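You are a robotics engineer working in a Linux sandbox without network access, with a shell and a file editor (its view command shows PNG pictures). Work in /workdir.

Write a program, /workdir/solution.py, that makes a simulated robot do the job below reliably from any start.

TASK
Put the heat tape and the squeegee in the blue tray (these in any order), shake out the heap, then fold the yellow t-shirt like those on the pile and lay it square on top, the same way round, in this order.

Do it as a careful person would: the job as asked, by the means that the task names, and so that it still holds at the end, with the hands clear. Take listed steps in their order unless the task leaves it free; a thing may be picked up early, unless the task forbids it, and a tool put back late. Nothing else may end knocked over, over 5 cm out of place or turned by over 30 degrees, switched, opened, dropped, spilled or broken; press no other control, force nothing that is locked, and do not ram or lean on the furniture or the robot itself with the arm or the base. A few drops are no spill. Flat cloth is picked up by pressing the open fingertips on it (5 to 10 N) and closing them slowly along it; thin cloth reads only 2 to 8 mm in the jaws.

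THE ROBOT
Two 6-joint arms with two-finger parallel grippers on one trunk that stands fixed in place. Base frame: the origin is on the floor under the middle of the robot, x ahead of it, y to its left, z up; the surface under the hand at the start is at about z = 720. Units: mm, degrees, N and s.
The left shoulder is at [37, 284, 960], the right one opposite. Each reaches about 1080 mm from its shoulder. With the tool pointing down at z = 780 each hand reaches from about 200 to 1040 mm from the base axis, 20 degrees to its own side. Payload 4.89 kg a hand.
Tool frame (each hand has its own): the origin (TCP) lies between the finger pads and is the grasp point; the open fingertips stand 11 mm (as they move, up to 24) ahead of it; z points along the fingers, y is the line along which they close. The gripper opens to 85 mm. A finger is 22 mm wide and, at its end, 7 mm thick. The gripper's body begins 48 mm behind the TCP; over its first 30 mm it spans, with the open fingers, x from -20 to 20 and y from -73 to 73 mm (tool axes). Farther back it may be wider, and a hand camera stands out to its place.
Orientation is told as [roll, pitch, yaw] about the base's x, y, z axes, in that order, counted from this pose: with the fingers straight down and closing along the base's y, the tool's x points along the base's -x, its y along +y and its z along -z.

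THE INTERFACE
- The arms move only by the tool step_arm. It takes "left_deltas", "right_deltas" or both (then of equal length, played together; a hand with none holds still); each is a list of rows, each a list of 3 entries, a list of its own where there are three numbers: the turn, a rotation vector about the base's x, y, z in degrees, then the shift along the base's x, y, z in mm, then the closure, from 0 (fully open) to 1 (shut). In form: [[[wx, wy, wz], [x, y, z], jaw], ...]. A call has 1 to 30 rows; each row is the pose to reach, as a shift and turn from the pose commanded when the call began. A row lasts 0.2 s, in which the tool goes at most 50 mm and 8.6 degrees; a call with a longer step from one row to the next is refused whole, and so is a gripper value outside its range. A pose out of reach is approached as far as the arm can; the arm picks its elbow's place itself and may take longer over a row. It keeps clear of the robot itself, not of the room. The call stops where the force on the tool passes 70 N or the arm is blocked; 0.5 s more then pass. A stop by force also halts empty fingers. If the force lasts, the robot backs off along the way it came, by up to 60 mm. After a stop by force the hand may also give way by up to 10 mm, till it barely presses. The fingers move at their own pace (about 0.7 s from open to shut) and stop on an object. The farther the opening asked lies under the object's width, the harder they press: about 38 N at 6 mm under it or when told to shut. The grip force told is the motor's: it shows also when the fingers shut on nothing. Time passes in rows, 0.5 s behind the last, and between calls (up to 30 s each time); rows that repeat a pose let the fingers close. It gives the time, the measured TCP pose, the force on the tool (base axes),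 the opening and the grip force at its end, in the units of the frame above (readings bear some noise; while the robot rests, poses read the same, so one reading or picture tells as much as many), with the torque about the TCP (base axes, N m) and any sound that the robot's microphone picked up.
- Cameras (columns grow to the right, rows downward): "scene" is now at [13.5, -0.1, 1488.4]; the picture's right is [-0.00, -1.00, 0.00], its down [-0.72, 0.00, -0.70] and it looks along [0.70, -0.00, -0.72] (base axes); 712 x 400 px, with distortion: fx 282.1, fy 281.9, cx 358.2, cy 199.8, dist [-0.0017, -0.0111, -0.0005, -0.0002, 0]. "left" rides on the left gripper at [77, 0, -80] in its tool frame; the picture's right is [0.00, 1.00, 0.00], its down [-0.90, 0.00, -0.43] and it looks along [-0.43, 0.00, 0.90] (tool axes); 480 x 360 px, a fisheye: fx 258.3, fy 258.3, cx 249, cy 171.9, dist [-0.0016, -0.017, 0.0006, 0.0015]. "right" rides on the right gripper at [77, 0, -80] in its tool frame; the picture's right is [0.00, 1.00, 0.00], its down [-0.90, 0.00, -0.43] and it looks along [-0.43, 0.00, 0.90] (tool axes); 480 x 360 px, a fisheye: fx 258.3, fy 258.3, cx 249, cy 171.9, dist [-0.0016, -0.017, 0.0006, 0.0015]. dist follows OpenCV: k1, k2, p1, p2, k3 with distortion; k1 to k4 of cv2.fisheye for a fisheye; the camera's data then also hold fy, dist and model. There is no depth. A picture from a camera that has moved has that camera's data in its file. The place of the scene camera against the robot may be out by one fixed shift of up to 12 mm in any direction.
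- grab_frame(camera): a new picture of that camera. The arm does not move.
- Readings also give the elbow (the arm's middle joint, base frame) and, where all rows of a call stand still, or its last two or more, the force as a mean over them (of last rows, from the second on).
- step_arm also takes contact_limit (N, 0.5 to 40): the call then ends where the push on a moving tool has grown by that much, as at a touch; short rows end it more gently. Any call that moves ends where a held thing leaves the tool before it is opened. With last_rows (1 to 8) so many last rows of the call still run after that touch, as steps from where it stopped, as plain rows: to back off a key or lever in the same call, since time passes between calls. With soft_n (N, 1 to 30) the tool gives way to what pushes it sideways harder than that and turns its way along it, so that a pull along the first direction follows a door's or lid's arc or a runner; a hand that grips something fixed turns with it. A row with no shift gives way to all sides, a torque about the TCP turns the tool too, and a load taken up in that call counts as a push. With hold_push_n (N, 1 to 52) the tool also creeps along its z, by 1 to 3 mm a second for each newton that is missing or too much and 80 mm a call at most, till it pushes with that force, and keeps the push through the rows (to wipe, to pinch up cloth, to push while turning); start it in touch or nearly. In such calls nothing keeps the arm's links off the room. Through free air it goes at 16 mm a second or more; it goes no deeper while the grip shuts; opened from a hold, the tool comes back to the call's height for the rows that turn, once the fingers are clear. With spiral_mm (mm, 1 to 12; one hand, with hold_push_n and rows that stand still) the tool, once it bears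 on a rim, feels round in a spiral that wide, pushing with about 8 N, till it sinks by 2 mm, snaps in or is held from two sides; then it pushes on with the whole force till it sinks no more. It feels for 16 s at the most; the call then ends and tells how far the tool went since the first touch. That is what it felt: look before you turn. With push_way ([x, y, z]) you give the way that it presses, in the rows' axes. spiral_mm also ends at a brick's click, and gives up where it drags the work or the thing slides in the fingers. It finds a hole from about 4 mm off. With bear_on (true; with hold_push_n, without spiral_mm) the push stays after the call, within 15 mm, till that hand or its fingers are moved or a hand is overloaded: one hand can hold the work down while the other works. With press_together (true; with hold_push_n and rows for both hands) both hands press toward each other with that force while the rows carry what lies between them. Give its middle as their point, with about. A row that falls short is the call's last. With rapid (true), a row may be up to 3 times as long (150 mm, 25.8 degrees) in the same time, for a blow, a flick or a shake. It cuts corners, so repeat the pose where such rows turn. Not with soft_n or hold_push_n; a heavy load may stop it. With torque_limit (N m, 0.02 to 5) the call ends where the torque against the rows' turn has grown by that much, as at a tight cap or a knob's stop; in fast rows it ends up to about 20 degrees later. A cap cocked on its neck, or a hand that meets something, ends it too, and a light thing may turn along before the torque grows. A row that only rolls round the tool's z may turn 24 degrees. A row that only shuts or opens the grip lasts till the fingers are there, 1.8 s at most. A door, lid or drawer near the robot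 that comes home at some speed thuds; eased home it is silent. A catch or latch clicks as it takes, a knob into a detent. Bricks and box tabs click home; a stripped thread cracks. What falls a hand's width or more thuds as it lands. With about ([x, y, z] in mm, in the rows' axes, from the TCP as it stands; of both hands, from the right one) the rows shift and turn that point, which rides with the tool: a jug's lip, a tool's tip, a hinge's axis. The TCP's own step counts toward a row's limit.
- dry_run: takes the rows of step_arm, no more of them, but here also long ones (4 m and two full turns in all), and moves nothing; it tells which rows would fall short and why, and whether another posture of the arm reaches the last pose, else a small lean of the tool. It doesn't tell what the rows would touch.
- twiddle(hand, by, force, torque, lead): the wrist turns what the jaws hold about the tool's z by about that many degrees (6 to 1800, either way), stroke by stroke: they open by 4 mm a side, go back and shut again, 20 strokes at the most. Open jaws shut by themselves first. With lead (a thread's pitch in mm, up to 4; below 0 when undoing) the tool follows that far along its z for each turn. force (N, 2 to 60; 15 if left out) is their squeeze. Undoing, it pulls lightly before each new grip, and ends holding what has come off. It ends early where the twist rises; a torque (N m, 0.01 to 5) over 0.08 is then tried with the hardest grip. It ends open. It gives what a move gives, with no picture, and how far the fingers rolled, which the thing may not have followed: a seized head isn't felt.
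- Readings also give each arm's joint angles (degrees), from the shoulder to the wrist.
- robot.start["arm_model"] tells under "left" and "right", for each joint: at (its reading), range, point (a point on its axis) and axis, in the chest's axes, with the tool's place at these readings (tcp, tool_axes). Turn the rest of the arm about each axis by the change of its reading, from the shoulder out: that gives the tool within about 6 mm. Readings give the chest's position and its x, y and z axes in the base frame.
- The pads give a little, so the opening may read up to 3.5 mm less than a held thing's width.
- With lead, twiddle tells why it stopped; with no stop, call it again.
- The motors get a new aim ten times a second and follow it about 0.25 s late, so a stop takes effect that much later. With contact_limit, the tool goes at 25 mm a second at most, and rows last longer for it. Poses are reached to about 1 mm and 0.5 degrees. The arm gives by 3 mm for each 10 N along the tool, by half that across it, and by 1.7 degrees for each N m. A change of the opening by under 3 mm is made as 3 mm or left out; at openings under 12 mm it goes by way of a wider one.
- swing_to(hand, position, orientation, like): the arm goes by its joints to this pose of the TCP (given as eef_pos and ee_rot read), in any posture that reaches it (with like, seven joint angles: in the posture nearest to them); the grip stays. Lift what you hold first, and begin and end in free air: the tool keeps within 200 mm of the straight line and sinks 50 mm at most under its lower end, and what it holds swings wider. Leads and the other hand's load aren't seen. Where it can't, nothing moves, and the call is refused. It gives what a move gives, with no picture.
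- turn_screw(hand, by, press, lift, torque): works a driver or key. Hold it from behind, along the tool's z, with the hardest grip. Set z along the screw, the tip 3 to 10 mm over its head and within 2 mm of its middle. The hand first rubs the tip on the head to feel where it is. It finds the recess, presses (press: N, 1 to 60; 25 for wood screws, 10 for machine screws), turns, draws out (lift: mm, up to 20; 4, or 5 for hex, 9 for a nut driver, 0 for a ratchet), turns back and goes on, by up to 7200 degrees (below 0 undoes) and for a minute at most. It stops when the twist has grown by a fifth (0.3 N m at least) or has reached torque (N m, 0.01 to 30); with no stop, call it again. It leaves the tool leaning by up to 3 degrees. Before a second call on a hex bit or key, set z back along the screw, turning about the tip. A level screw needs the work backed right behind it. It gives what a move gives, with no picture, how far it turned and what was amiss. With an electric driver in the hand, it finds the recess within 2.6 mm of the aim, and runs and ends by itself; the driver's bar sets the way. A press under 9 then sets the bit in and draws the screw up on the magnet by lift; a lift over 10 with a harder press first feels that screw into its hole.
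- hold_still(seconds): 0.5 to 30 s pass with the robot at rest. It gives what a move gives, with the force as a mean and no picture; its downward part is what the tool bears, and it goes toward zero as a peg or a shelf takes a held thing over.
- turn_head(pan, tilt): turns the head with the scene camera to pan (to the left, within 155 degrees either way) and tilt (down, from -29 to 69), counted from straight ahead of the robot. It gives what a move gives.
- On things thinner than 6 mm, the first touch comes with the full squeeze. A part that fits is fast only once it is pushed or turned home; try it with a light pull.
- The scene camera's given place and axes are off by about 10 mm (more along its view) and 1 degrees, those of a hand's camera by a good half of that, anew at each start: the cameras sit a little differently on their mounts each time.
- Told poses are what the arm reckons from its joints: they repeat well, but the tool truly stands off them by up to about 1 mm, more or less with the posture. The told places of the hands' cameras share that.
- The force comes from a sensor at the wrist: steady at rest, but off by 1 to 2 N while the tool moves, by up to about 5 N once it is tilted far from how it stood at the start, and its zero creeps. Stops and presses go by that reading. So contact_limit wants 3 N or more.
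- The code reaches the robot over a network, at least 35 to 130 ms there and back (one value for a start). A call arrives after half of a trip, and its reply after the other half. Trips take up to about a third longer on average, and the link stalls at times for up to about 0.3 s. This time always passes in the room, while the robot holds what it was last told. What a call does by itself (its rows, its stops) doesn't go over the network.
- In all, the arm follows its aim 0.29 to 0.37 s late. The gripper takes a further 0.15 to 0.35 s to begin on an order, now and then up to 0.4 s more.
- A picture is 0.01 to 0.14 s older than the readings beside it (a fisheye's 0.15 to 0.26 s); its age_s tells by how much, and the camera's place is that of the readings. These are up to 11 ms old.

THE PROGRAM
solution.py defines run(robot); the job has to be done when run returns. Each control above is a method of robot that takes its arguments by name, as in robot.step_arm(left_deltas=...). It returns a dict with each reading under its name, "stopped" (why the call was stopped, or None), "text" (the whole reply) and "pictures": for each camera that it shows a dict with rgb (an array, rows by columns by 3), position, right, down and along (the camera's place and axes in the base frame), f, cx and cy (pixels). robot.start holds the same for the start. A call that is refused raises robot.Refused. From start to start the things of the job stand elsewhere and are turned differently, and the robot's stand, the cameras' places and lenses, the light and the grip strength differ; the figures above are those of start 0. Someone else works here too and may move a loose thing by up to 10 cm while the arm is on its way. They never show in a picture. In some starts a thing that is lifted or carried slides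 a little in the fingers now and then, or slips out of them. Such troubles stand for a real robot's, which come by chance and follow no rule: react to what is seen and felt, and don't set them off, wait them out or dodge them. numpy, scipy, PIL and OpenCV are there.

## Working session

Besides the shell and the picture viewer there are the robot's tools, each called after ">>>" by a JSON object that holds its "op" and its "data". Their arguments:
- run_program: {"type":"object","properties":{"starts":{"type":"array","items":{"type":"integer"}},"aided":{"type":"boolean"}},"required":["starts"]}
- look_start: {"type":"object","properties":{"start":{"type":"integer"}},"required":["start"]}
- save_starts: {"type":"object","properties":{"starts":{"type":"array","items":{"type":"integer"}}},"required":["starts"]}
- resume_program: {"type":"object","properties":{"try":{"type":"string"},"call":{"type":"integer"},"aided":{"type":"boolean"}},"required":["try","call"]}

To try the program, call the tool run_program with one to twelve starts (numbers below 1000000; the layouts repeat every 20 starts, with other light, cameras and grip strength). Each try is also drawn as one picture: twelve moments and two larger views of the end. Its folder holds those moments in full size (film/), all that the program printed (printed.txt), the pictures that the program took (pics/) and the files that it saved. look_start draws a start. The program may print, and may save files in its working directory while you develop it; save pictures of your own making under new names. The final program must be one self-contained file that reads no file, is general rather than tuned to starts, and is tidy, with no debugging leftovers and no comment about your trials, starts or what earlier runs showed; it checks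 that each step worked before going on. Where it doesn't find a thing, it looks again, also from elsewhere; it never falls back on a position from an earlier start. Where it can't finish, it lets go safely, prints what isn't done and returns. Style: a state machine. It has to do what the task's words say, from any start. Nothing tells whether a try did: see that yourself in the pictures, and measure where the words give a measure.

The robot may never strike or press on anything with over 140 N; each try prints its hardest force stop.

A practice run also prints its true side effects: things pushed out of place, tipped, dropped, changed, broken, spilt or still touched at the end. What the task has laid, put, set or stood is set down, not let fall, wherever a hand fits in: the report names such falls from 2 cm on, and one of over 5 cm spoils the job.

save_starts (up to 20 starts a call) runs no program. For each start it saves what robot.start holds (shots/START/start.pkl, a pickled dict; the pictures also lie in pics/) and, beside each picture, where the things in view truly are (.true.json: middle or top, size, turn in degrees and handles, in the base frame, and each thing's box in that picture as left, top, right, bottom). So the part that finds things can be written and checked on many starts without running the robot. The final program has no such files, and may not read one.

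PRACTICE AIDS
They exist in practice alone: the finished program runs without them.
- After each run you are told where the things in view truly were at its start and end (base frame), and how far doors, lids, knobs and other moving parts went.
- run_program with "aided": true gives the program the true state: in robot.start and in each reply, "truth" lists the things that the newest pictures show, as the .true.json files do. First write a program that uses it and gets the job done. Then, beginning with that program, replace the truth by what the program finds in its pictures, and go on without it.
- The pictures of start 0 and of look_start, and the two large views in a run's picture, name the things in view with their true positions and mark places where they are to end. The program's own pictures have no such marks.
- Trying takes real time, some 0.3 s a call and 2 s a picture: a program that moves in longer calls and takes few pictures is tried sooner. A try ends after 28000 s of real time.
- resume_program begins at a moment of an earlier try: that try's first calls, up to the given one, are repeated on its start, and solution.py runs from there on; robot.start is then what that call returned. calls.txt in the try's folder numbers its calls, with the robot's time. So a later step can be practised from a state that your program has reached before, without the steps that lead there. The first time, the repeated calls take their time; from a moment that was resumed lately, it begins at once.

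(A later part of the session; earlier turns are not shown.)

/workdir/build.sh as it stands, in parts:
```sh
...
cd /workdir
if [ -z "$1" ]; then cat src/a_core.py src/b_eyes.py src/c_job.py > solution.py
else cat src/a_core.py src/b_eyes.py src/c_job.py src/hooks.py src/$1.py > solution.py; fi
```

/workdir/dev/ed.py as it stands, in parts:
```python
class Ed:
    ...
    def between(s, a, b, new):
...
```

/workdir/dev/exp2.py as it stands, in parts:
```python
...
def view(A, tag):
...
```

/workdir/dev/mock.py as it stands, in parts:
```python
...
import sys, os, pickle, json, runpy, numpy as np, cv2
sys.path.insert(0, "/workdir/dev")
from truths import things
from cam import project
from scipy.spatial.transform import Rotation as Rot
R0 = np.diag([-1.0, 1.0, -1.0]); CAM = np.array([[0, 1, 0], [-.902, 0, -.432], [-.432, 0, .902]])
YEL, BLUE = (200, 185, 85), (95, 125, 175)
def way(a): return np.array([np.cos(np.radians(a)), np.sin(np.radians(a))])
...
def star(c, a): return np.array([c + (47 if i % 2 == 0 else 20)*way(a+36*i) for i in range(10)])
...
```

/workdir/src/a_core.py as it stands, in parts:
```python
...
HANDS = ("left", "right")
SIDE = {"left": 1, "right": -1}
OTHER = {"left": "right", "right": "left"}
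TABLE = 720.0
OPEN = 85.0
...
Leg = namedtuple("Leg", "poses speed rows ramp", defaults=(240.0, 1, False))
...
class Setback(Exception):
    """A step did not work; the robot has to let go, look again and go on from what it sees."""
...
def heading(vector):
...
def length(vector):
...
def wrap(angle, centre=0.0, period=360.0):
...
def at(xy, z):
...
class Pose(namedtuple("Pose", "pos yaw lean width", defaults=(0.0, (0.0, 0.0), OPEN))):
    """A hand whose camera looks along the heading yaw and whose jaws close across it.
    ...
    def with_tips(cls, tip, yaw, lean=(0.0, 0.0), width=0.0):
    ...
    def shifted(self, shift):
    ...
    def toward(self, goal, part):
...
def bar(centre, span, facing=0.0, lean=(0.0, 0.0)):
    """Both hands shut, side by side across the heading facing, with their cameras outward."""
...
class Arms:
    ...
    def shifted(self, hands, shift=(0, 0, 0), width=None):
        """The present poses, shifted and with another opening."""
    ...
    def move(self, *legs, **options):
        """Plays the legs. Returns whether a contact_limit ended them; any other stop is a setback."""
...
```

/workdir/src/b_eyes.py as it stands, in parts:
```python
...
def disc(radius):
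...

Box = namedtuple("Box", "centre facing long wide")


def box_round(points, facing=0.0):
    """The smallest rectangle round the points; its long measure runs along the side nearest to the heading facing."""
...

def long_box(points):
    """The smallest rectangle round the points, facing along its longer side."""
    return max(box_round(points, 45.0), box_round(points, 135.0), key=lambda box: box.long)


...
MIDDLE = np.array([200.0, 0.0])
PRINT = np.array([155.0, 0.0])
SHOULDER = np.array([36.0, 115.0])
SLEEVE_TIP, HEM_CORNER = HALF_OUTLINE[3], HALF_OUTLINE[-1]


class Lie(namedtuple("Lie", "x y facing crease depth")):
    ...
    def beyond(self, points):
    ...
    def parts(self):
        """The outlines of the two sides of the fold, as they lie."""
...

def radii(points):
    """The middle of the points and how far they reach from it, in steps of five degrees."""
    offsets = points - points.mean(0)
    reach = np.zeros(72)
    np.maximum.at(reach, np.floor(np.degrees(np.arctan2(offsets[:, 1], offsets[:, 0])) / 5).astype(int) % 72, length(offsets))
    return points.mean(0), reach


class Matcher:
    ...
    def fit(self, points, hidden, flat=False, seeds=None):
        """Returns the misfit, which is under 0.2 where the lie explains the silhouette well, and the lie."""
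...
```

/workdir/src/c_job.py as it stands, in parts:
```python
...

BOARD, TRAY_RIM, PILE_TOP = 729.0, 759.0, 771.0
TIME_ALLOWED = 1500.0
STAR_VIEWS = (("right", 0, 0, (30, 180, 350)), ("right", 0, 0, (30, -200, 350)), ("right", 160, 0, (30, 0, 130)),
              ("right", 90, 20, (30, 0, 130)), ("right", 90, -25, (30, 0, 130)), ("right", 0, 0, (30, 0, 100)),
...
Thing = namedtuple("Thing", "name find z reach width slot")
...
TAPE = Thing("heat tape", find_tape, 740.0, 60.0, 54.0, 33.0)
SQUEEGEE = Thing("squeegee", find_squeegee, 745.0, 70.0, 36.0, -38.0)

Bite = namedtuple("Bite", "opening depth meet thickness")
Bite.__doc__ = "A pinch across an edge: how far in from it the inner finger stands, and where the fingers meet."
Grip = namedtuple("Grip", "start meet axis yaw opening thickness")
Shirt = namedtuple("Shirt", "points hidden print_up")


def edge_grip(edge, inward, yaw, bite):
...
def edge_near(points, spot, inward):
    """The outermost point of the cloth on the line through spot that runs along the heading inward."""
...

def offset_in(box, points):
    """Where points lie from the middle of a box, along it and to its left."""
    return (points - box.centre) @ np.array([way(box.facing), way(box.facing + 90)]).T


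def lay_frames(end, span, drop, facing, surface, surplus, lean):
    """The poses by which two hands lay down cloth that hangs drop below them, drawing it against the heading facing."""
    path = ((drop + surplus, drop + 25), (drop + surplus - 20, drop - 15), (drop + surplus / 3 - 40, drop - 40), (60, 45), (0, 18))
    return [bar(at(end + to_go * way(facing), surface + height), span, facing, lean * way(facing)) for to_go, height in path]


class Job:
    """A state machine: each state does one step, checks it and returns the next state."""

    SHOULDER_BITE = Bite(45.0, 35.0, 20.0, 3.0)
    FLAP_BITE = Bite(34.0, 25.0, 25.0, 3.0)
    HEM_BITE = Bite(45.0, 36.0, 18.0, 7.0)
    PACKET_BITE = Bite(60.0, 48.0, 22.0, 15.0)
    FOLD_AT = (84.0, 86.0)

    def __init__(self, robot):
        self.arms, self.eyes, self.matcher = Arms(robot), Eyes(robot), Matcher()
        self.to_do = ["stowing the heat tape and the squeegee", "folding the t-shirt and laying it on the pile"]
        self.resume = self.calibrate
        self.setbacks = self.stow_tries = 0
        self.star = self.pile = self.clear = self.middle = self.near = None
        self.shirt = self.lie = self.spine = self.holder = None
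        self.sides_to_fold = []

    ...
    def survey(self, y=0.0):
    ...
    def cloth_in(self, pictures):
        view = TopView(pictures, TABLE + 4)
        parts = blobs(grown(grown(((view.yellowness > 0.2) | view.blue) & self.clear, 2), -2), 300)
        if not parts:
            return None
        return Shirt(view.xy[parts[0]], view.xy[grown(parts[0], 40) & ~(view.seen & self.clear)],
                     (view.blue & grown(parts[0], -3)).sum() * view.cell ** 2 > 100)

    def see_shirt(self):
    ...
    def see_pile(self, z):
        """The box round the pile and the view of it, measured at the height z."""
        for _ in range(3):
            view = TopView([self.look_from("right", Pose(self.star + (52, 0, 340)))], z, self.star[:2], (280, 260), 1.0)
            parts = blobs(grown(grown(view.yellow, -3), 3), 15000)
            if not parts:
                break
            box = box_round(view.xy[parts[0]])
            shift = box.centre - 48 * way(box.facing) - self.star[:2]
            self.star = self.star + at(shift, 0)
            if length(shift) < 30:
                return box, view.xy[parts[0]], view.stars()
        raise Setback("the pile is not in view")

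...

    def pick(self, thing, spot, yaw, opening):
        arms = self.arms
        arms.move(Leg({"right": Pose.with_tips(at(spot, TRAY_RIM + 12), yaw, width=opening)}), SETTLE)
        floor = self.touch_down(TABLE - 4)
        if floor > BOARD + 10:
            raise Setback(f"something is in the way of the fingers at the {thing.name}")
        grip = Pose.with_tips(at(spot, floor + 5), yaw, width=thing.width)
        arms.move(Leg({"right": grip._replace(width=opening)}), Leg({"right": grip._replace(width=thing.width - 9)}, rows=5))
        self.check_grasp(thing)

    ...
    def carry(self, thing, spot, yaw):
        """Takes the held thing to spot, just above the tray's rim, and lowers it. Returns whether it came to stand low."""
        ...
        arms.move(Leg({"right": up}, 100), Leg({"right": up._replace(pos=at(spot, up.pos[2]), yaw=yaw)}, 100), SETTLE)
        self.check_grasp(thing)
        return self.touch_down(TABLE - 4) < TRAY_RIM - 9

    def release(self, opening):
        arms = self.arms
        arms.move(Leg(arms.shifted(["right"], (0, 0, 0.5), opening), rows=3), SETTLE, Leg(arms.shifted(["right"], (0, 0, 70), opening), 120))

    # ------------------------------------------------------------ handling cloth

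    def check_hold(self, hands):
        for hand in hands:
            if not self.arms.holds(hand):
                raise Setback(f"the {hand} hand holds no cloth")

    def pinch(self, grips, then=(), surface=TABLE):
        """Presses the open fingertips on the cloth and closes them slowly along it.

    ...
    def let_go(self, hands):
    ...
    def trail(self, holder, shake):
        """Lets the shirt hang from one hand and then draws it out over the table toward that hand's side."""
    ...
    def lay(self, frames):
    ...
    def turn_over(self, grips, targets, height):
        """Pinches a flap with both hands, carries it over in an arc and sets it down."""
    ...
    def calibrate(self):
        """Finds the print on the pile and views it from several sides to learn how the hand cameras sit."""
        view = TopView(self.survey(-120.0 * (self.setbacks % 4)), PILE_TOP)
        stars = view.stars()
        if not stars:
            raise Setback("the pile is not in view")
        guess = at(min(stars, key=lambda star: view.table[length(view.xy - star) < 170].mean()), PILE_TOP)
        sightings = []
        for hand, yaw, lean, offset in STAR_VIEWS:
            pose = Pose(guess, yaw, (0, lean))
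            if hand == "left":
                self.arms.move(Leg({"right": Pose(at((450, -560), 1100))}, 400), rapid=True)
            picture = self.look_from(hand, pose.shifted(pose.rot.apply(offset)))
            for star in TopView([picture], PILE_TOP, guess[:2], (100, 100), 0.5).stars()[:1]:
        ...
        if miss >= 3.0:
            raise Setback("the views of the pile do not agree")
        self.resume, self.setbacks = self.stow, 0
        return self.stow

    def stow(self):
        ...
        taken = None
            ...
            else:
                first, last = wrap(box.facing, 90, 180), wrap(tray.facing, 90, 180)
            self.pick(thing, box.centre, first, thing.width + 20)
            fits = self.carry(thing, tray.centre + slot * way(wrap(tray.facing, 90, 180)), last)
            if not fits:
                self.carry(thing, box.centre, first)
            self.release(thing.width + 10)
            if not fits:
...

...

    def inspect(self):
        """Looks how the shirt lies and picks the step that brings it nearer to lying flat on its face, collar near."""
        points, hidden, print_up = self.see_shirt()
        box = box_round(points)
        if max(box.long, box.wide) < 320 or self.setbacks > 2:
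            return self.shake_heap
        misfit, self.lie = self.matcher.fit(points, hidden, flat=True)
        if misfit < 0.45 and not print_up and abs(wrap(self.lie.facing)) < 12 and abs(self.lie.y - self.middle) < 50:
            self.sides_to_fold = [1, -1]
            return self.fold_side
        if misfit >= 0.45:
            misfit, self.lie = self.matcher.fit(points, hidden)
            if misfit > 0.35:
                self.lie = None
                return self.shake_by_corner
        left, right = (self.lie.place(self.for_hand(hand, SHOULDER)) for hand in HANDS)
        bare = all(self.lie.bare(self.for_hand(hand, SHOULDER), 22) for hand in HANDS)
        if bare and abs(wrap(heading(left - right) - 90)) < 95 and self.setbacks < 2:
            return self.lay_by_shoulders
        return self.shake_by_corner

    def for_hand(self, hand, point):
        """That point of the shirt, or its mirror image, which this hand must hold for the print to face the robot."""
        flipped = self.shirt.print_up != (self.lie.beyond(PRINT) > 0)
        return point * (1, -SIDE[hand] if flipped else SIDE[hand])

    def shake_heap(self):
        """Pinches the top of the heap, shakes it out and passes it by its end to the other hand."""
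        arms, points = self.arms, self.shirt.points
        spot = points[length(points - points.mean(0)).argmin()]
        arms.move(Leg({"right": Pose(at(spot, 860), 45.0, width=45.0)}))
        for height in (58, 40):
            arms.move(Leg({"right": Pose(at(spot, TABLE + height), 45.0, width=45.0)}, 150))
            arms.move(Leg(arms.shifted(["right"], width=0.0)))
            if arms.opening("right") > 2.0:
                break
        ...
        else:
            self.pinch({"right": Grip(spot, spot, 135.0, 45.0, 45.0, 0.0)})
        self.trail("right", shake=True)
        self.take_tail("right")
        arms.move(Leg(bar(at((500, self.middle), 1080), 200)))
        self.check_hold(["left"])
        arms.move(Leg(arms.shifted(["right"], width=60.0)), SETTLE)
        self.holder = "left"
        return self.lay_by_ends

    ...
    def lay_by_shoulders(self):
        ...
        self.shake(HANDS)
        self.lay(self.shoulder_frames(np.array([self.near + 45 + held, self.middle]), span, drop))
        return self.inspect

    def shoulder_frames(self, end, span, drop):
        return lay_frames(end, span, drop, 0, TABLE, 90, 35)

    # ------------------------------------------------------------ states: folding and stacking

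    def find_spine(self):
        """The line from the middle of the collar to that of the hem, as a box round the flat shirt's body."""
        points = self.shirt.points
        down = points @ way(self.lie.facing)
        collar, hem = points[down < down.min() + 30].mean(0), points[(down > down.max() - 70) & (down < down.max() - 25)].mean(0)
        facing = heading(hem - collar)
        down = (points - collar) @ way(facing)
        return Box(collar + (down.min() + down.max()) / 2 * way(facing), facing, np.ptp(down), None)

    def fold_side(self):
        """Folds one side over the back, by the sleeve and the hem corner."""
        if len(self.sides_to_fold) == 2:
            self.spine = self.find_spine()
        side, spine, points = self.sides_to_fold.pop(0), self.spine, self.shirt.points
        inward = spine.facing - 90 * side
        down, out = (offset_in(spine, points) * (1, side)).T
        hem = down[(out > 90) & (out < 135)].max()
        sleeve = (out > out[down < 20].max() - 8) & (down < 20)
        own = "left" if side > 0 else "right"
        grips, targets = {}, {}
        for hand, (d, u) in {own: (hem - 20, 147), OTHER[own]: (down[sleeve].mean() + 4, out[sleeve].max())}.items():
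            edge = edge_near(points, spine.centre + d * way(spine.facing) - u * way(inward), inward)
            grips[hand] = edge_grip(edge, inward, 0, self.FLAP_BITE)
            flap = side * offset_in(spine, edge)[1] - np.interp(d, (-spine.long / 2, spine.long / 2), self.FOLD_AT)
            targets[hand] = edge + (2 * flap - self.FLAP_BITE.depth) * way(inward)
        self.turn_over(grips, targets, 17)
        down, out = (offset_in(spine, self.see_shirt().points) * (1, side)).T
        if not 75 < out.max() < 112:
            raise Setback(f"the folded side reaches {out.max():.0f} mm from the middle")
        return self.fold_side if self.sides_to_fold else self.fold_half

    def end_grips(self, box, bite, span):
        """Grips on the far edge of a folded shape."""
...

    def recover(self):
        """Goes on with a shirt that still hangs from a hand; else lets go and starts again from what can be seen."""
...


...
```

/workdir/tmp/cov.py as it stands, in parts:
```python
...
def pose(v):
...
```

View /workdir/tmp/a.png

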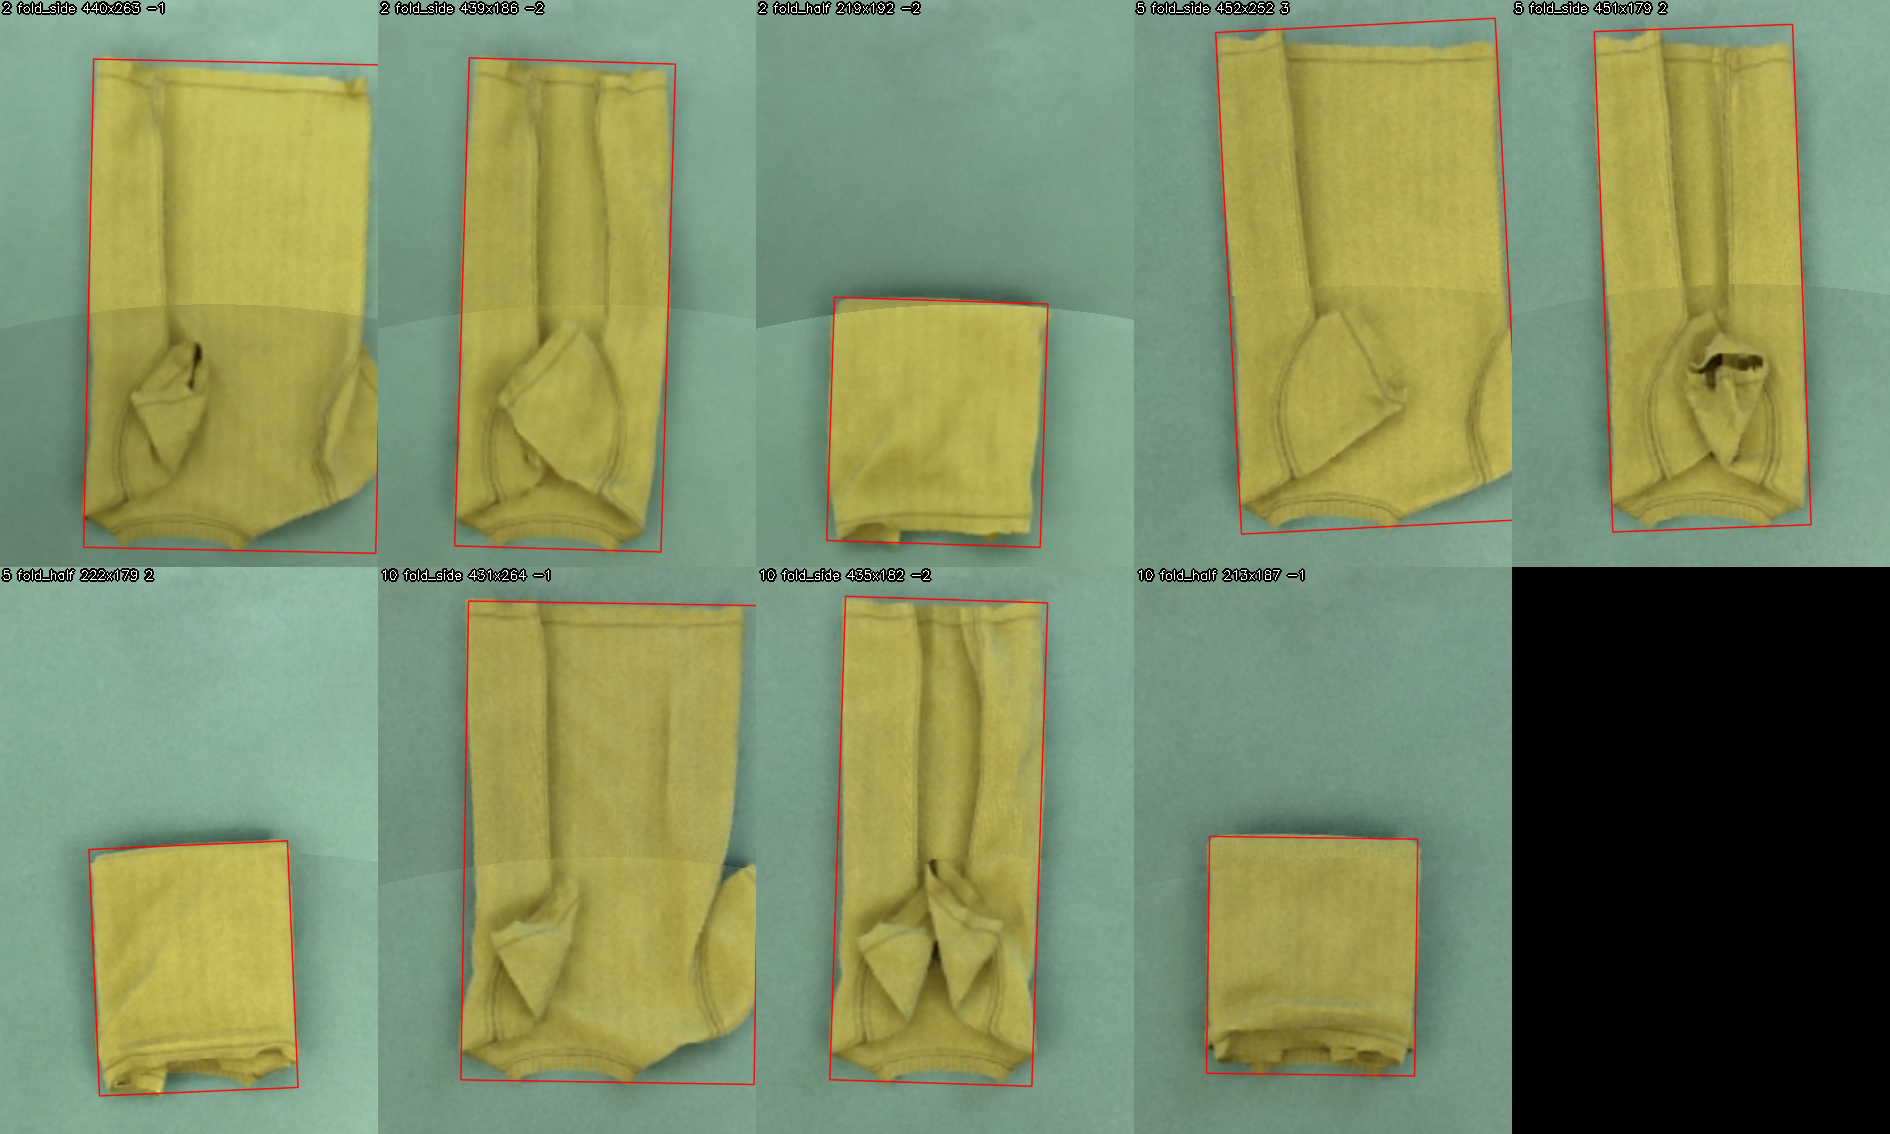

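```bash
cd /workdir && cp -r src old/src_014 && cat dev/ed.py && cat > /tmp/e1.py <<'EOF'
import sys; sys.path.insert(0,'/workdir/dev')
from ed import Ed
a=Ed('src/a_core.py')
a('from scipy.spatial.transform import Rotation\n','from scipy.spatial.transform import Rotation\nfrom scipy.stats import theilslopes\n')
b=Ed('src/b_eyes.py')
b('''def long_box(points):''','''def offset_in(box, points):
    """Where points lie from the middle of a box, along it and to its left."""
    return (points - box.centre) @ np.array([way(box.facing), way(box.facing + 90)]).T


def outside(box, points):
    """How far points lie outside a box."""
    return (np.abs(offset_in(box, points)) - (box.long / 2, box.wide / 2)).max(-1)


def long_box(points):''')
b('PRINT = np.array([155.0, 0.0])\n','PRINT = np.array([155.0, 0.0])\nNECK = np.array([45.0, 0.0])\nNECKLINE = np.array([(20, 0) + 55 * way(angle) for angle in range(-55, 56, 5)])\n')
b('''def radii(points):''','''def shows_neckline(view, lie):
    """Whether the deep seam round the front of the collar is in view."""
    light = view.rgb[..., :2].sum(-1)
    dark = cv2.morphologyEx(light, cv2.MORPH_BLACKHAT, disc(2)) / (light + 20)
    seams = np.array([lie.place(NECKLINE + shift) for shift in product(np.arange(-13, 14, 1.5), np.arange(-15, 16, 2))])
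    cells = ((seams - view.xy[0, 0]) / view.cell).astype(np.float32)
    return np.percentile(cv2.remap(dark, cells[..., 1], cells[..., 0], cv2.INTER_LINEAR), 30, axis=1).max() > 0.03


def lies_face_up(shirt, lie):
    """Whether that part of the shirt which is not folded over has its front up."""
    if shows_neckline(shirt.view, lie):
        return lie.beyond(NECK) <= 0
    if shirt.print_up:
        return lie.beyond(PRINT) <= 0
    return lie.beyond(NECK if lie.bare(NECK, 10) else PRINT) > 0


class Body(namedtuple("Body", "collar facing across long")):
    """An outspread shirt: the middle of its collar, the headings from there to its hem and along the hem, and its length."""

    @classmethod
    def of(cls, points):
        """Measures cloth that lies with its collar toward the robot."""
        x, y = points.T
        collar, waist = points[x < x.min() + 30].mean(0), points[(x > x.max() - 80) & (x < x.max() - 35)]
        marks = waist[:, 1].mean() + np.linspace(-0.4, 0.4, 21) * np.ptp(waist[:, 1])
        slope = theilslopes([x[np.abs(y - mark) < 3].max(initial=x.max() - 80) for mark in marks], marks)[0]
        rough = cls(collar, heading(waist.mean(0) - collar), heading((slope, 1.0)), None)
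        down, out = rough.measure(points)
        band = (down > down.max() - 70) & (down < down.max() - 25)
        hem = np.median([down[np.abs(out - mark) < 3].max(initial=0) for mark in np.linspace(-70, 70, 15)])
        return cls(rough.place(down.min(), 0), heading(points[band].mean(0) - collar), rough.across, hem - down.min())

    @property
    def shear(self):
        return wrap(self.across - 90 - self.facing)

    def place(self, down, out):
        return self.collar + down * way(self.facing) + out * way(self.across)

    def measure(self, points):
        """How far points lie down from the collar and out to the left."""
        return np.linalg.solve(np.array([way(self.facing), way(self.across)]).T, (points - self.collar).T)


def radii(points):''')
b('''Box = namedtuple("Box", "centre facing long wide")
''','''Box = namedtuple("Box", "centre facing long wide")
Shirt = namedtuple("Shirt", "points hidden print_up view")
''')
c=Ed('src/c_job.py')
c('Shirt = namedtuple("Shirt", "points hidden print_up")\n','')
c('''def offset_in(box, points):
    """Where points lie from the middle of a box, along it and to its left."""
    return (points - box.centre) @ np.array([way(box.facing), way(box.facing + 90)]).T
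''','''def finger_room(spot, yaw, opening, boxes):
    """How far the open fingers at spot would stay from the sides of these boxes."""
    fingers = [spot + side * (opening / 2 + 10) * way(yaw + 90) + edge * way(yaw) for side in (1, -1) for edge in (-10, 10)]
    return min(np.abs(outside(box, np.array(fingers))).min() for box in boxes) - 13
''')
c('TIME_ALLOWED = 1500.0','TIME_ALLOWED, TIME_TO_REDO = 1800.0, 650.0')
c('SQUEEGEE = Thing("squeegee", find_squeegee, 745.0, 70.0, 36.0, -38.0)\n','SQUEEGEE = Thing("squeegee", find_squeegee, 745.0, 70.0, 36.0, -38.0)\nSQUEEGEE_BY_ENDS = SQUEEGEE._replace(width=70.0)\n')
c('FOLD_AT = (84.0, 86.0)','FOLD_AT = (85.0, 83.0)')
c('self.setbacks = self.stow_tries = 0','self.setbacks = self.stow_tries = self.lays = 0')
c('self.shirt = self.lie = self.spine = self.holder = None','self.shirt = self.lie = self.face_up = self.body = self.holder = None')
c('* view.cell ** 2 > 100)\n','* view.cell ** 2 > 100, view)\n')
c('return box, view.xy[parts[0]], view.stars()','return box, view.xy[parts[0]], view.stars()')
c('''    def pick(self, thing, spot, yaw, opening):
        arms = self.arms
''','''    def pick(self, thing, spot, yaw):
        arms, opening = self.arms, min(thing.width + 20, OPEN)
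''')
c('''    def release(self, opening):
        arms = self.arms
''','''    def release(self, thing):
        arms, opening = self.arms, thing.width + 10
''')
c('''            raise Setback("the views of the pile do not agree")
''','''            raise Setback("the views of the pile do not agree")
        self.pile, _, _ = self.see_pile(self.star[2] - 8)
''')
c('''                first, last = wrap(box.facing, 90, 180), wrap(tray.facing, 90, 180)
            self.pick(thing, box.centre, first, thing.width + 20)
''','''                first, last = wrap(box.facing, 90, 180), wrap(tray.facing, 90, 180)
                if self.make_room(box, tray):
                    return self.stow
            self.pick(thing, box.centre, first)
''')
c('self.release(thing.width + 10)','self.release(thing)')
c('''    # ------------------------------------------------------------ handling cloth
''','''    def make_room(self, squeegee, tray):
        """Takes the squeegee by its ends and sets it aside if the fingers don't fit beside it. Returns whether it did."""
        def room(spot):
            return finger_room(spot, squeegee.facing, SQUEEGEE.width + 20, (tray, self.pile))

        spots = [squeegee.centre + shift * way(squeegee.facing + 90) for shift in sorted(range(-45, 46, 5), key=abs)]
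        spots = [spot for spot in spots if min(outside(tray, spot), outside(self.pile, spot)) > 20]
        spot = max(spots, key=lambda spot: min(room(spot), 12.0), default=squeegee.centre)
        if room(squeegee.centre) > -2 or room(spot) < room(squeegee.centre) + 5:
            return False
        yaw = wrap(squeegee.facing + 90, 0, 180)
        self.pick(SQUEEGEE_BY_ENDS, squeegee.centre, yaw)
        self.carry(SQUEEGEE_BY_ENDS, spot, yaw)
        self.release(SQUEEGEE_BY_ENDS)
        return True

    # ------------------------------------------------------------ handling cloth
''')
c.between('    def inspect(self):','    def shake_heap(self):','''    def inspect(self):
        """Looks how the shirt lies and picks the step that brings it nearer to lying flat on its face, collar near."""
        shirt = self.see_shirt()
        box = box_round(shirt.points)
        if max(box.long, box.wide) < 320 or self.setbacks > 2:
            return self.shake_heap
        misfit, self.lie = self.matcher.fit(shirt.points, shirt.hidden, flat=True)
        flat = misfit < 0.45
        if not flat:
            misfit, self.lie = self.matcher.fit(shirt.points, shirt.hidden)
            if misfit > 0.35:
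                self.lie = None
                return self.shake_by_corner
        self.face_up = lies_face_up(shirt, self.lie)
        in_place = abs(wrap(self.lie.facing)) < 12 and abs(self.lie.y - self.middle) < 50
        if flat and in_place and not self.face_up and (self.is_smooth(misfit) or self.lays >= 3):
            self.body, self.sides_to_fold, self.lays = Body.of(shirt.points), [1, -1], 0
            return self.fold_side
        left, right = (self.lie.place(self.for_hand(hand, SHOULDER)) for hand in HANDS)
        bare = all(self.lie.bare(self.for_hand(hand, SHOULDER), 22) for hand in HANDS)
        if bare and abs(wrap(heading(left - right) - 90)) < 95 and self.setbacks < 2:
            return self.lay_by_shoulders
        return self.shake_by_corner

    def is_smooth(self, misfit):
        """Whether the outspread shirt lies square, with both sleeves out."""
        body = Body.of(self.shirt.points)
        _, out = body.measure(self.shirt.points)
        return misfit < 0.15 and min(out.max(), -out.min()) > 215 and abs(body.shear) < 3

    def for_hand(self, hand, point):
        """That point of the shirt, or its mirror image, which this hand must hold for the print to face the robot."""
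        return point * (1, -SIDE[hand] if self.face_up else SIDE[hand])

''')
c('''            self.pinch({"right": Grip(spot, spot, 135.0, 45.0, 45.0, 0.0)})
        self.trail("right", shake=True)
''','''            self.pinch({"right": Grip(spot, spot, 135.0, 45.0, 45.0, 0.0)})
        return self.shake_and_pass

    def shake_and_pass(self):
        """Shakes out what hangs from the right hand and passes it by its end to the left one."""
        arms = self.arms
        self.trail("right", shake=True)
''')
c('"""Pinches the top of the heap, shakes it out and passes it by its end to the other hand."""','"""Pinches the top of the heap."""')
c('def shake_heap(self)','def take_heap(self)'); c('return self.shake_heap','return self.take_heap')
c.between('        self.lay(self.shoulder_frames(','    def recover(self):','''        self.lay(self.shoulder_frames(np.array([self.near + 45 + held, self.middle]), span, drop))
        self.lays += 1
        return self.spread_sleeves

    def shoulder_frames(self, end, span, drop):
        """The hands close in at the last, so that both sleeves trail out flat."""
        return lay_frames(end, span, drop, 0, TABLE, 90, 35)[:-1] + [
            bar(at(end + (30, 0), TABLE + 30), span, 0, (35, 0)), bar(at(end, TABLE + 18), span - 105, 0, (35, 0))]

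    def spread_sleeves(self):
        """Draws the cuffs apart, square to the hem, until the shoulders are smooth."""
        arms, points = self.arms, self.see_shirt().points
        body = Body.of(points)
        if not (380 < body.long < 480 and abs(wrap(body.across - 90)) < 20):
            return self.inspect
        grips = {hand: edge_grip(self.cuff(body, side), body.across + 90 + 90 * side, 0, self.FLAP_BITE) for hand, side in SIDE.items()}
        hem, square = body.place(body.long, 0), way(body.across - 90)
        centre = hem + ((grips["left"].meet + grips["right"].meet) / 2 - hem) @ square * square
        span = length(grips["left"].meet - grips["right"].meet)
        slack, taut = self.pinch(grips, [
            {hand: Pose.with_tips(at(centre + side * apart / 2 * way(body.across), TABLE + 10), grips[hand].yaw) for hand, side in SIDE.items()}
            for apart in (span, 2 * (SLEEVE_TIP[1] - self.FLAP_BITE.depth) + 10)])
        arms.move(Leg(slack, 100))
        if arms.move(Leg(taut, 25), contact_limit=3.0):
            arms.move(Leg({hand: arms.pose[hand].toward(slack[hand], 0.1) for hand in HANDS}))
        self.let_go(HANDS)
        return self.inspect

    def cuff(self, body, side):
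        """The outermost point of the sleeve on this side."""
        down, out = body.measure(self.shirt.points)
        sleeve = (down < 240) & (side * out > (side * out[down < 240]).max() - 8)
        return edge_near(self.shirt.points, body.place(down[sleeve].mean() + 4, out[sleeve].mean()), body.across + 90 + 90 * side)

    # ------------------------------------------------------------ states: folding and stacking

    def fold_side(self):
        """Folds one side over the back, by the sleeve and the hem corner."""
        side, body = self.sides_to_fold.pop(0), self.body
        inward = body.across + 90 + 90 * side
        far = "left" if body.collar[1] > 0 else "right"
        corner = edge_near(self.shirt.points, body.place(body.long - 20, side * HEM_CORNER[1]), inward)
        grips, targets = {}, {}
        for hand, edge in {far: corner, OTHER[far]: self.cuff(body, side)}.items():
            down, out = body.measure(edge)
            flap = side * out - np.interp(down, (0, body.long), self.FOLD_AT)
            grips[hand] = edge_grip(edge, inward, 0, self.FLAP_BITE)
            targets[hand] = edge + (2 * flap - self.FLAP_BITE.depth) * way(inward)
        self.turn_over(grips, targets, 17)
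        reach = (side * body.measure(self.see_shirt().points)[1]).max()
        if not 75 < reach < 108:
            raise Setback(f"the folded side reaches {reach:.0f} mm from the middle")
        return self.fold_side if self.sides_to_fold else self.fold_half

    def fold_half(self):
        """Folds the hem over to the collar."""
        box, bite = box_round(self.shirt.points), self.HEM_BITE
        body = self.body._replace(collar=box.centre, facing=box.facing)
        down, out = body.measure(self.shirt.points)
        hem = np.median([down[np.abs(out - mark) < 3].max(initial=0) for mark in range(-70, 71, 10)])
        grips = {hand: edge_grip(body.place(hem, 65 * side), box.facing + 180, box.facing - 90 * side, bite) for hand, side in SIDE.items()}
        self.turn_over(grips, {hand: body.place(down.min() + 14 + bite.depth, 65 * side) for hand, side in SIDE.items()}, 26)
        box = box_round(self.see_shirt().points)
        if abs(box.long - self.pile.long) > 22 or abs(box.wide - self.pile.wide) > 22:
            raise Setback(f"the folded shirt measures {box.long:.0f} by {box.wide:.0f} mm")
        return self.stack

    def stack(self):
        """Lifts the folded shirt by its fold and lays it on the pile, which turns its print up."""
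        self.pile, _, _ = self.see_pile(self.star[2] - 8)
        box, bite, pile = box_round(self.shirt.points), self.PACKET_BITE, self.pile
        grips = {}
        for hand, side in SIDE.items():
            spot = box.centre + box.long / 2 * way(box.facing) + side * 62.5 * way(box.facing + 90)
            grips[hand] = edge_grip(edge_near(self.shirt.points, spot, box.facing + 180), box.facing + 180, box.facing - 90 * side, bite)
        drop = box.long - bite.depth
        centre = box.centre + 20 * way(box.facing)
        lifts = self.pinch(grips, [bar(at(centre, z), 125, box.facing) for z in (TABLE + drop, PILE_TOP + drop + 35)])
        self.arms.move(*(Leg(frame, 150) for frame in lifts))
        self.check_hold(HANDS)
        self.resume = self.check_stack
        end = pile.centre - (box.long / 2 - bite.depth + 10) * way(pile.facing)
        self.lay(lay_frames(end, 125, drop, pile.facing, PILE_TOP, 40, 35))
        return self.check_stack

    def check_stack(self):
        """Checks that the shirt lies on the pile with its print in the middle and nothing sticking out."""
        self.resume = self.inspect
        if self.cloth_in(self.survey(self.middle)):
            return self.inspect
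        self.resume = self.check_stack
        _, points, stars = self.see_pile(PILE_TOP + 14)
        print_at = self.pile._replace(centre=self.pile.centre - PILE_PRINT * way(self.pile.facing), long=46, wide=36)
        if outside(self.pile, points).max() < 16 and any(outside(print_at, star) < 0 for star in stars):
            self.to_do.clear()
            return None
        self.to_do = ["laying the t-shirt square on the pile"]
        return self.take_off if self.arms.reading["time_s"] < TIME_ALLOWED - TIME_TO_REDO else None

    def take_off(self):
        """Lifts a badly laid shirt off the pile, to begin again."""
        spot = self.pile.centre
        self.pinch({"right": Grip(spot, spot, 90.0, 0.0, 45.0, 0.0)}, surface=PILE_TOP + 14)
        self.arms.move(Leg(self.arms.shifted(["right"], (0, 0, 380)), 150))
        self.check_hold(["right"])
        return self.shake_and_pass

''')
c('shift = box.centre - 48 * way(box.facing)','shift = box.centre - PILE_PRINT * way(box.facing)')
c('BOARD, TRAY_RIM, PILE_TOP = 729.0, 759.0, 771.0\n','BOARD, TRAY_RIM, PILE_TOP = 729.0, 759.0, 771.0\nPILE_PRINT = 45.0\n')
EOF
python3 /tmp/e1.py && cat dev/mock.py | head -120
```

```text
class Ed:
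    def __init__(s, p): s.p = '/workdir/' + p; s.s = open(s.p).read()
    def __call__(s, a, b):
        assert a in s.s, a
        s.s = s.s.replace(a, b); open(s.p, 'w').write(s.s); return s
    def between(s, a, b, new):
        i = s.s.index(a); j = s.s.index(b, i); s.s = s.s[:i] + new + s.s[j:]; open(s.p, 'w').write(s.s); return s
"""Kinematic stand-in for the robot with a crude renderer: catches coding errors, over-long rows and unreachable poses."""
import sys, os, pickle, json, runpy, numpy as np, cv2
sys.path.insert(0, "/workdir/dev")
from truths import things
from cam import project
from scipy.spatial.transform import Rotation as Rot
R0 = np.diag([-1.0, 1.0, -1.0]); CAM = np.array([[0, 1, 0], [-.902, 0, -.432], [-.432, 0, .902]])
YEL, BLUE = (200, 185, 85), (95, 125, 175)
def way(a): return np.array([np.cos(np.radians(a)), np.sin(np.radians(a))])
def rect(c, a, l, w): return np.array([np.array(c[:2]) + i*l/2*way(a) + j*w/2*way(a+90) for i, j in ((1, 1), (1, -1), (-1, -1), (-1, 1))])
def star(c, a): return np.array([c + (47 if i % 2 == 0 else 20)*way(a+36*i) for i in range(10)])
def circ(c, r): return np.array([np.array(c[:2]) + r*way(a) for a in range(0, 360, 15)])
class Refused(Exception): pass
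class Mock:
    Refused = Refused
    def __init__(s, sid, G, script):
        s.start = pickle.load(open(f"/workdir/shots/{sid}/start.pkl", "rb")); s.G = G; s.script = script
        s.T = things(sid); s.start["truth"] = list(s.T.values())
        s.p = {h: np.array(s.start[h+"_eef_pos"]) for h in ("left", "right")}
        s.r = {h: Rot.identity() for h in s.p}; s.w = {h: 85.0 for h in s.p}; s.t = 0.0; s.n = 0
        s.cloth = [(circ(s.T["yellow t-shirt"]["centre"], 105), 724, YEL)]; s.name = ""; s.front = True; s.held = None; s.top = []
    def show(s, lie, up):
        s.cloth = [(p, 724, YEL) for p in lie.parts()] + [(star(lie.place((151, 0)), 0), 724, BLUE)]*up
    def stage(s, name, job):
        Lie = s.G["Lie"]; last, s.name = s.name, name; s.job = job
        if name == "inspect" and last in ("lay_by_ends", "lay_by_shoulders", "lay_by_hem"):
            k = s.script.pop(0) if s.script else "flat"; m = job.middle
            if k == "SH": s.show(Lie(530, m+20, 129, 51, 94), 1); s.front = True
            if k == "SHw": s.show(Lie(530, m+20, 129, 51, 94), 0); s.front = False
            if k == "SH2": s.show(Lie(530, m+20, -129, -51, 94), 1); s.front = True
            if k == "CH": s.show(Lie(500, m+20, 72, 108, 63), 0)
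            if k == "mess": s.cloth = [(np.array([[450, -160], [450, 280], [600, 250], [540, 100], [640, 20], [600, -60]]), 724, YEL)]
            if k == "Y": s.show(Lie(640, job.middle, 90, 0, 400), 0); s.front = True
            if k == "flat": s.show(Lie(job.near+245, m+5, 2, 0, 400), 0)
        if name == "fold_side":
            lie = job.lie
            if len(job.sides_to_fold) == 2: s.after = [(p, 724, YEL) for p in lie._replace(crease=90*job.sides_to_fold[0], depth=90).parts()]
            else: s.after = [(rect(lie.place((221, 0)), lie.facing, 442, 184), 724, YEL)]
        elif name == "fold_half": s.after = [(rect(job.lie.place((110, 0)), job.lie.facing, 220, 184), 724, YEL)]
        elif name == "stack": s.after = []
        else: s.after = None
    def polys(s):
        T = s.T; P = T["folded yellow t-shirt"]; a = P["yaw"]+90; c = np.array(P["centre"][:2]); tr = T["tee tray"]["top"]
        out = [(rect((790, 0), 0, 820, 1300), 720, (125, 160, 140)), (rect(c+97*way(a), a, 460, 230), 729, (215, 200, 158)), (rect(T["white bin"]["centre"], 0, 160, 190), 722, (220, 220, 225)),
               (rect(tr, a, 85, 170), 759, (50, 80, 140)), (circ(T["heat tape"]["centre"], 27), 749, (235, 140, 50)), (rect(T["squeegee"]["centre"], a, 36, 70), 745, (215, 185, 130)), (rect(np.array(T["squeegee"]["centre"][:2])-11*way(a), a, 14, 70), 745, (60, 140, 80)),
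               (rect(c, a, 229, 189), 771, YEL), (star(c-35*way(a), a), 771, BLUE)]
        cloth = s.cloth; hold = [h for h in s.p if s.w[h] < 1]
        if len(hold) == 1 and s.name in ("shake_heap", "lay_by_ends"):
            p = s.p[hold[0]]; d = -1 if hold[0] == "left" else 1
            cloth = [(np.array([[p[0], p[1]], [p[0]+60, p[1]+d*270], [p[0]+10, p[1]+d*350], [p[0]-60, p[1]+d*260]]), 724, YEL)]
        return out + cloth
    def render(s, cam):
        pic = dict(s.start["pictures"][cam]); im = np.zeros_like(pic["rgb"]); im[:] = (120, 95, 55)
        if cam != "scene":
            A = s.r[cam].as_matrix() @ R0; pic["position"] = (s.p[cam] + A @ [77, 0, -80]).tolist()
            pic["right"], pic["down"], pic["along"] = (CAM @ A.T).tolist()
            xs, ys = np.meshgrid(np.arange(480.), np.arange(360.)); u, v = (xs-pic["cx"])/pic["f"], (ys-pic["cy"])/pic["fy"]; r = np.maximum(np.hypot(u, v), 1e-9); t = r.copy(); k = pic["dist"]
            for _ in range(5): t = r/(1+k[0]*t**2+k[1]*t**4+k[2]*t**6+k[3]*t**8)
            ray = np.dstack([np.sin(t)*u/r, np.sin(t)*v/r, np.cos(t)]) @ (CAM @ A.T); c = np.array(pic["position"])
            for poly, z, col in s.polys():
                m = np.zeros((1600, 1600), np.uint8); cv2.fillPoly(m, [np.int32((poly+[0, 800])*16)], 1, shift=4)
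                q = (c + ray*((z-c[2])/np.minimum(ray[..., 2:], -1e-3))).astype(np.float32)
                im[cv2.remap(m, q[..., 0], q[..., 1]+800, cv2.INTER_NEAREST) > 0] = col
        elif s.front: im[:] = BLUE
        pic["rgb"] = np.clip(im / s.job.eyes.gain[cam], 0, 255).astype(np.uint8); return pic
    def reply(s):
        d = {k: v for k, v in s.start.items() if k not in ("pictures", "arm_model")}
        d["pictures"] = {}; d["time_s"] = s.t; s.n += 1; d["stopped"] = None; d["text"] = ""
        for h in s.p:
            d[h+"_eef_pos"] = s.p[h].round(1).tolist(); d[h+"_ee_rot"] = s.r[h].as_euler("xyz", degrees=True).tolist(); d[h+"_gripper_width"] = round(max(s.w[h], s.T[s.held]["size"][1] if s.held and h == "right" else 4.0), 1)
            d[h+"_force"] = [0, 0, 7.0*(s.p[h][2] < 756)]
        return d
    def step_arm(s, left_deltas=None, right_deltas=None, rapid=False, **kw):
        k = 3 if rapid else 1
        assert not (left_deltas and right_deltas) or len(left_deltas) == len(right_deltas)
        for h, rows in (("left", left_deltas), ("right", right_deltas)):
            if not rows: continue
            assert 1 <= len(rows) <= 30
            lp, lr = np.zeros(3), Rot.identity()
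            for rv, dp, j in rows:
                r = Rot.from_rotvec(rv, degrees=True); step = (r*lr.inv()).as_rotvec(degrees=True)
                assert 0 <= j <= 1 and np.linalg.norm(np.array(dp)-lp) <= 50.01*k and np.linalg.norm(step) <= 8.61*k, (h, rv, dp, lp)
                assert np.linalg.norm(rv) < 178, "turn near half a circle"
                lp, lr = np.array(dp), r
            if s.w[h] < 1 and j < 1 and s.after is not None: s.cloth = s.after
            s.p[h] = s.p[h] + lp; s.r[h] = lr*s.r[h]; s.w[h] = 85*(1-j); n = len(rows)
        s.t += 0.2*n + 0.6; stop = None
        if s.name == "stow":
            if "contact_limit" in kw and s.p["right"][2] < 748: s.p["right"][2] = 748 + 8*bool(s.held); stop = "touch"
            if s.held: s.T[s.held]["centre"] = [*s.p["right"][:2], 740]
            s.held = next((k for k in ("heat tape", "squeegee") if np.linalg.norm(s.p["right"][:2]-s.T[k]["centre"][:2]) < 15 and s.w["right"] < s.T[k]["size"][1]), None)
        return {**s.reply(), "stopped": stop}
    def dry_run(s, **kw): return {"text": ""}
    def grab_frame(s, camera): s.n += 1; return {"pictures": {camera: s.render(camera)}}
    def turn_head(s, pan, tilt): return s.reply()
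    def hold_still(s, seconds): s.t += seconds; return s.reply()
if __name__ == "__main__":
    os.makedirs("/workdir/tmp/mock", exist_ok=True); os.chdir("/workdir/tmp/mock")
    for arg in sys.argv[1:]:
        sid, *script = arg.split(","); G = runpy.run_path("/workdir/solution.py")
        m = Mock(int(sid), G, script or ["SH"]); G["run"](m); print("start", sid, "ok", round(m.t), "s", m.n, "calls")
        os.system("grep -v '^#' log.txt | grep -v grips | cut -c1-170 | grep -E '%s'" % os.environ.get("G", "."))
```

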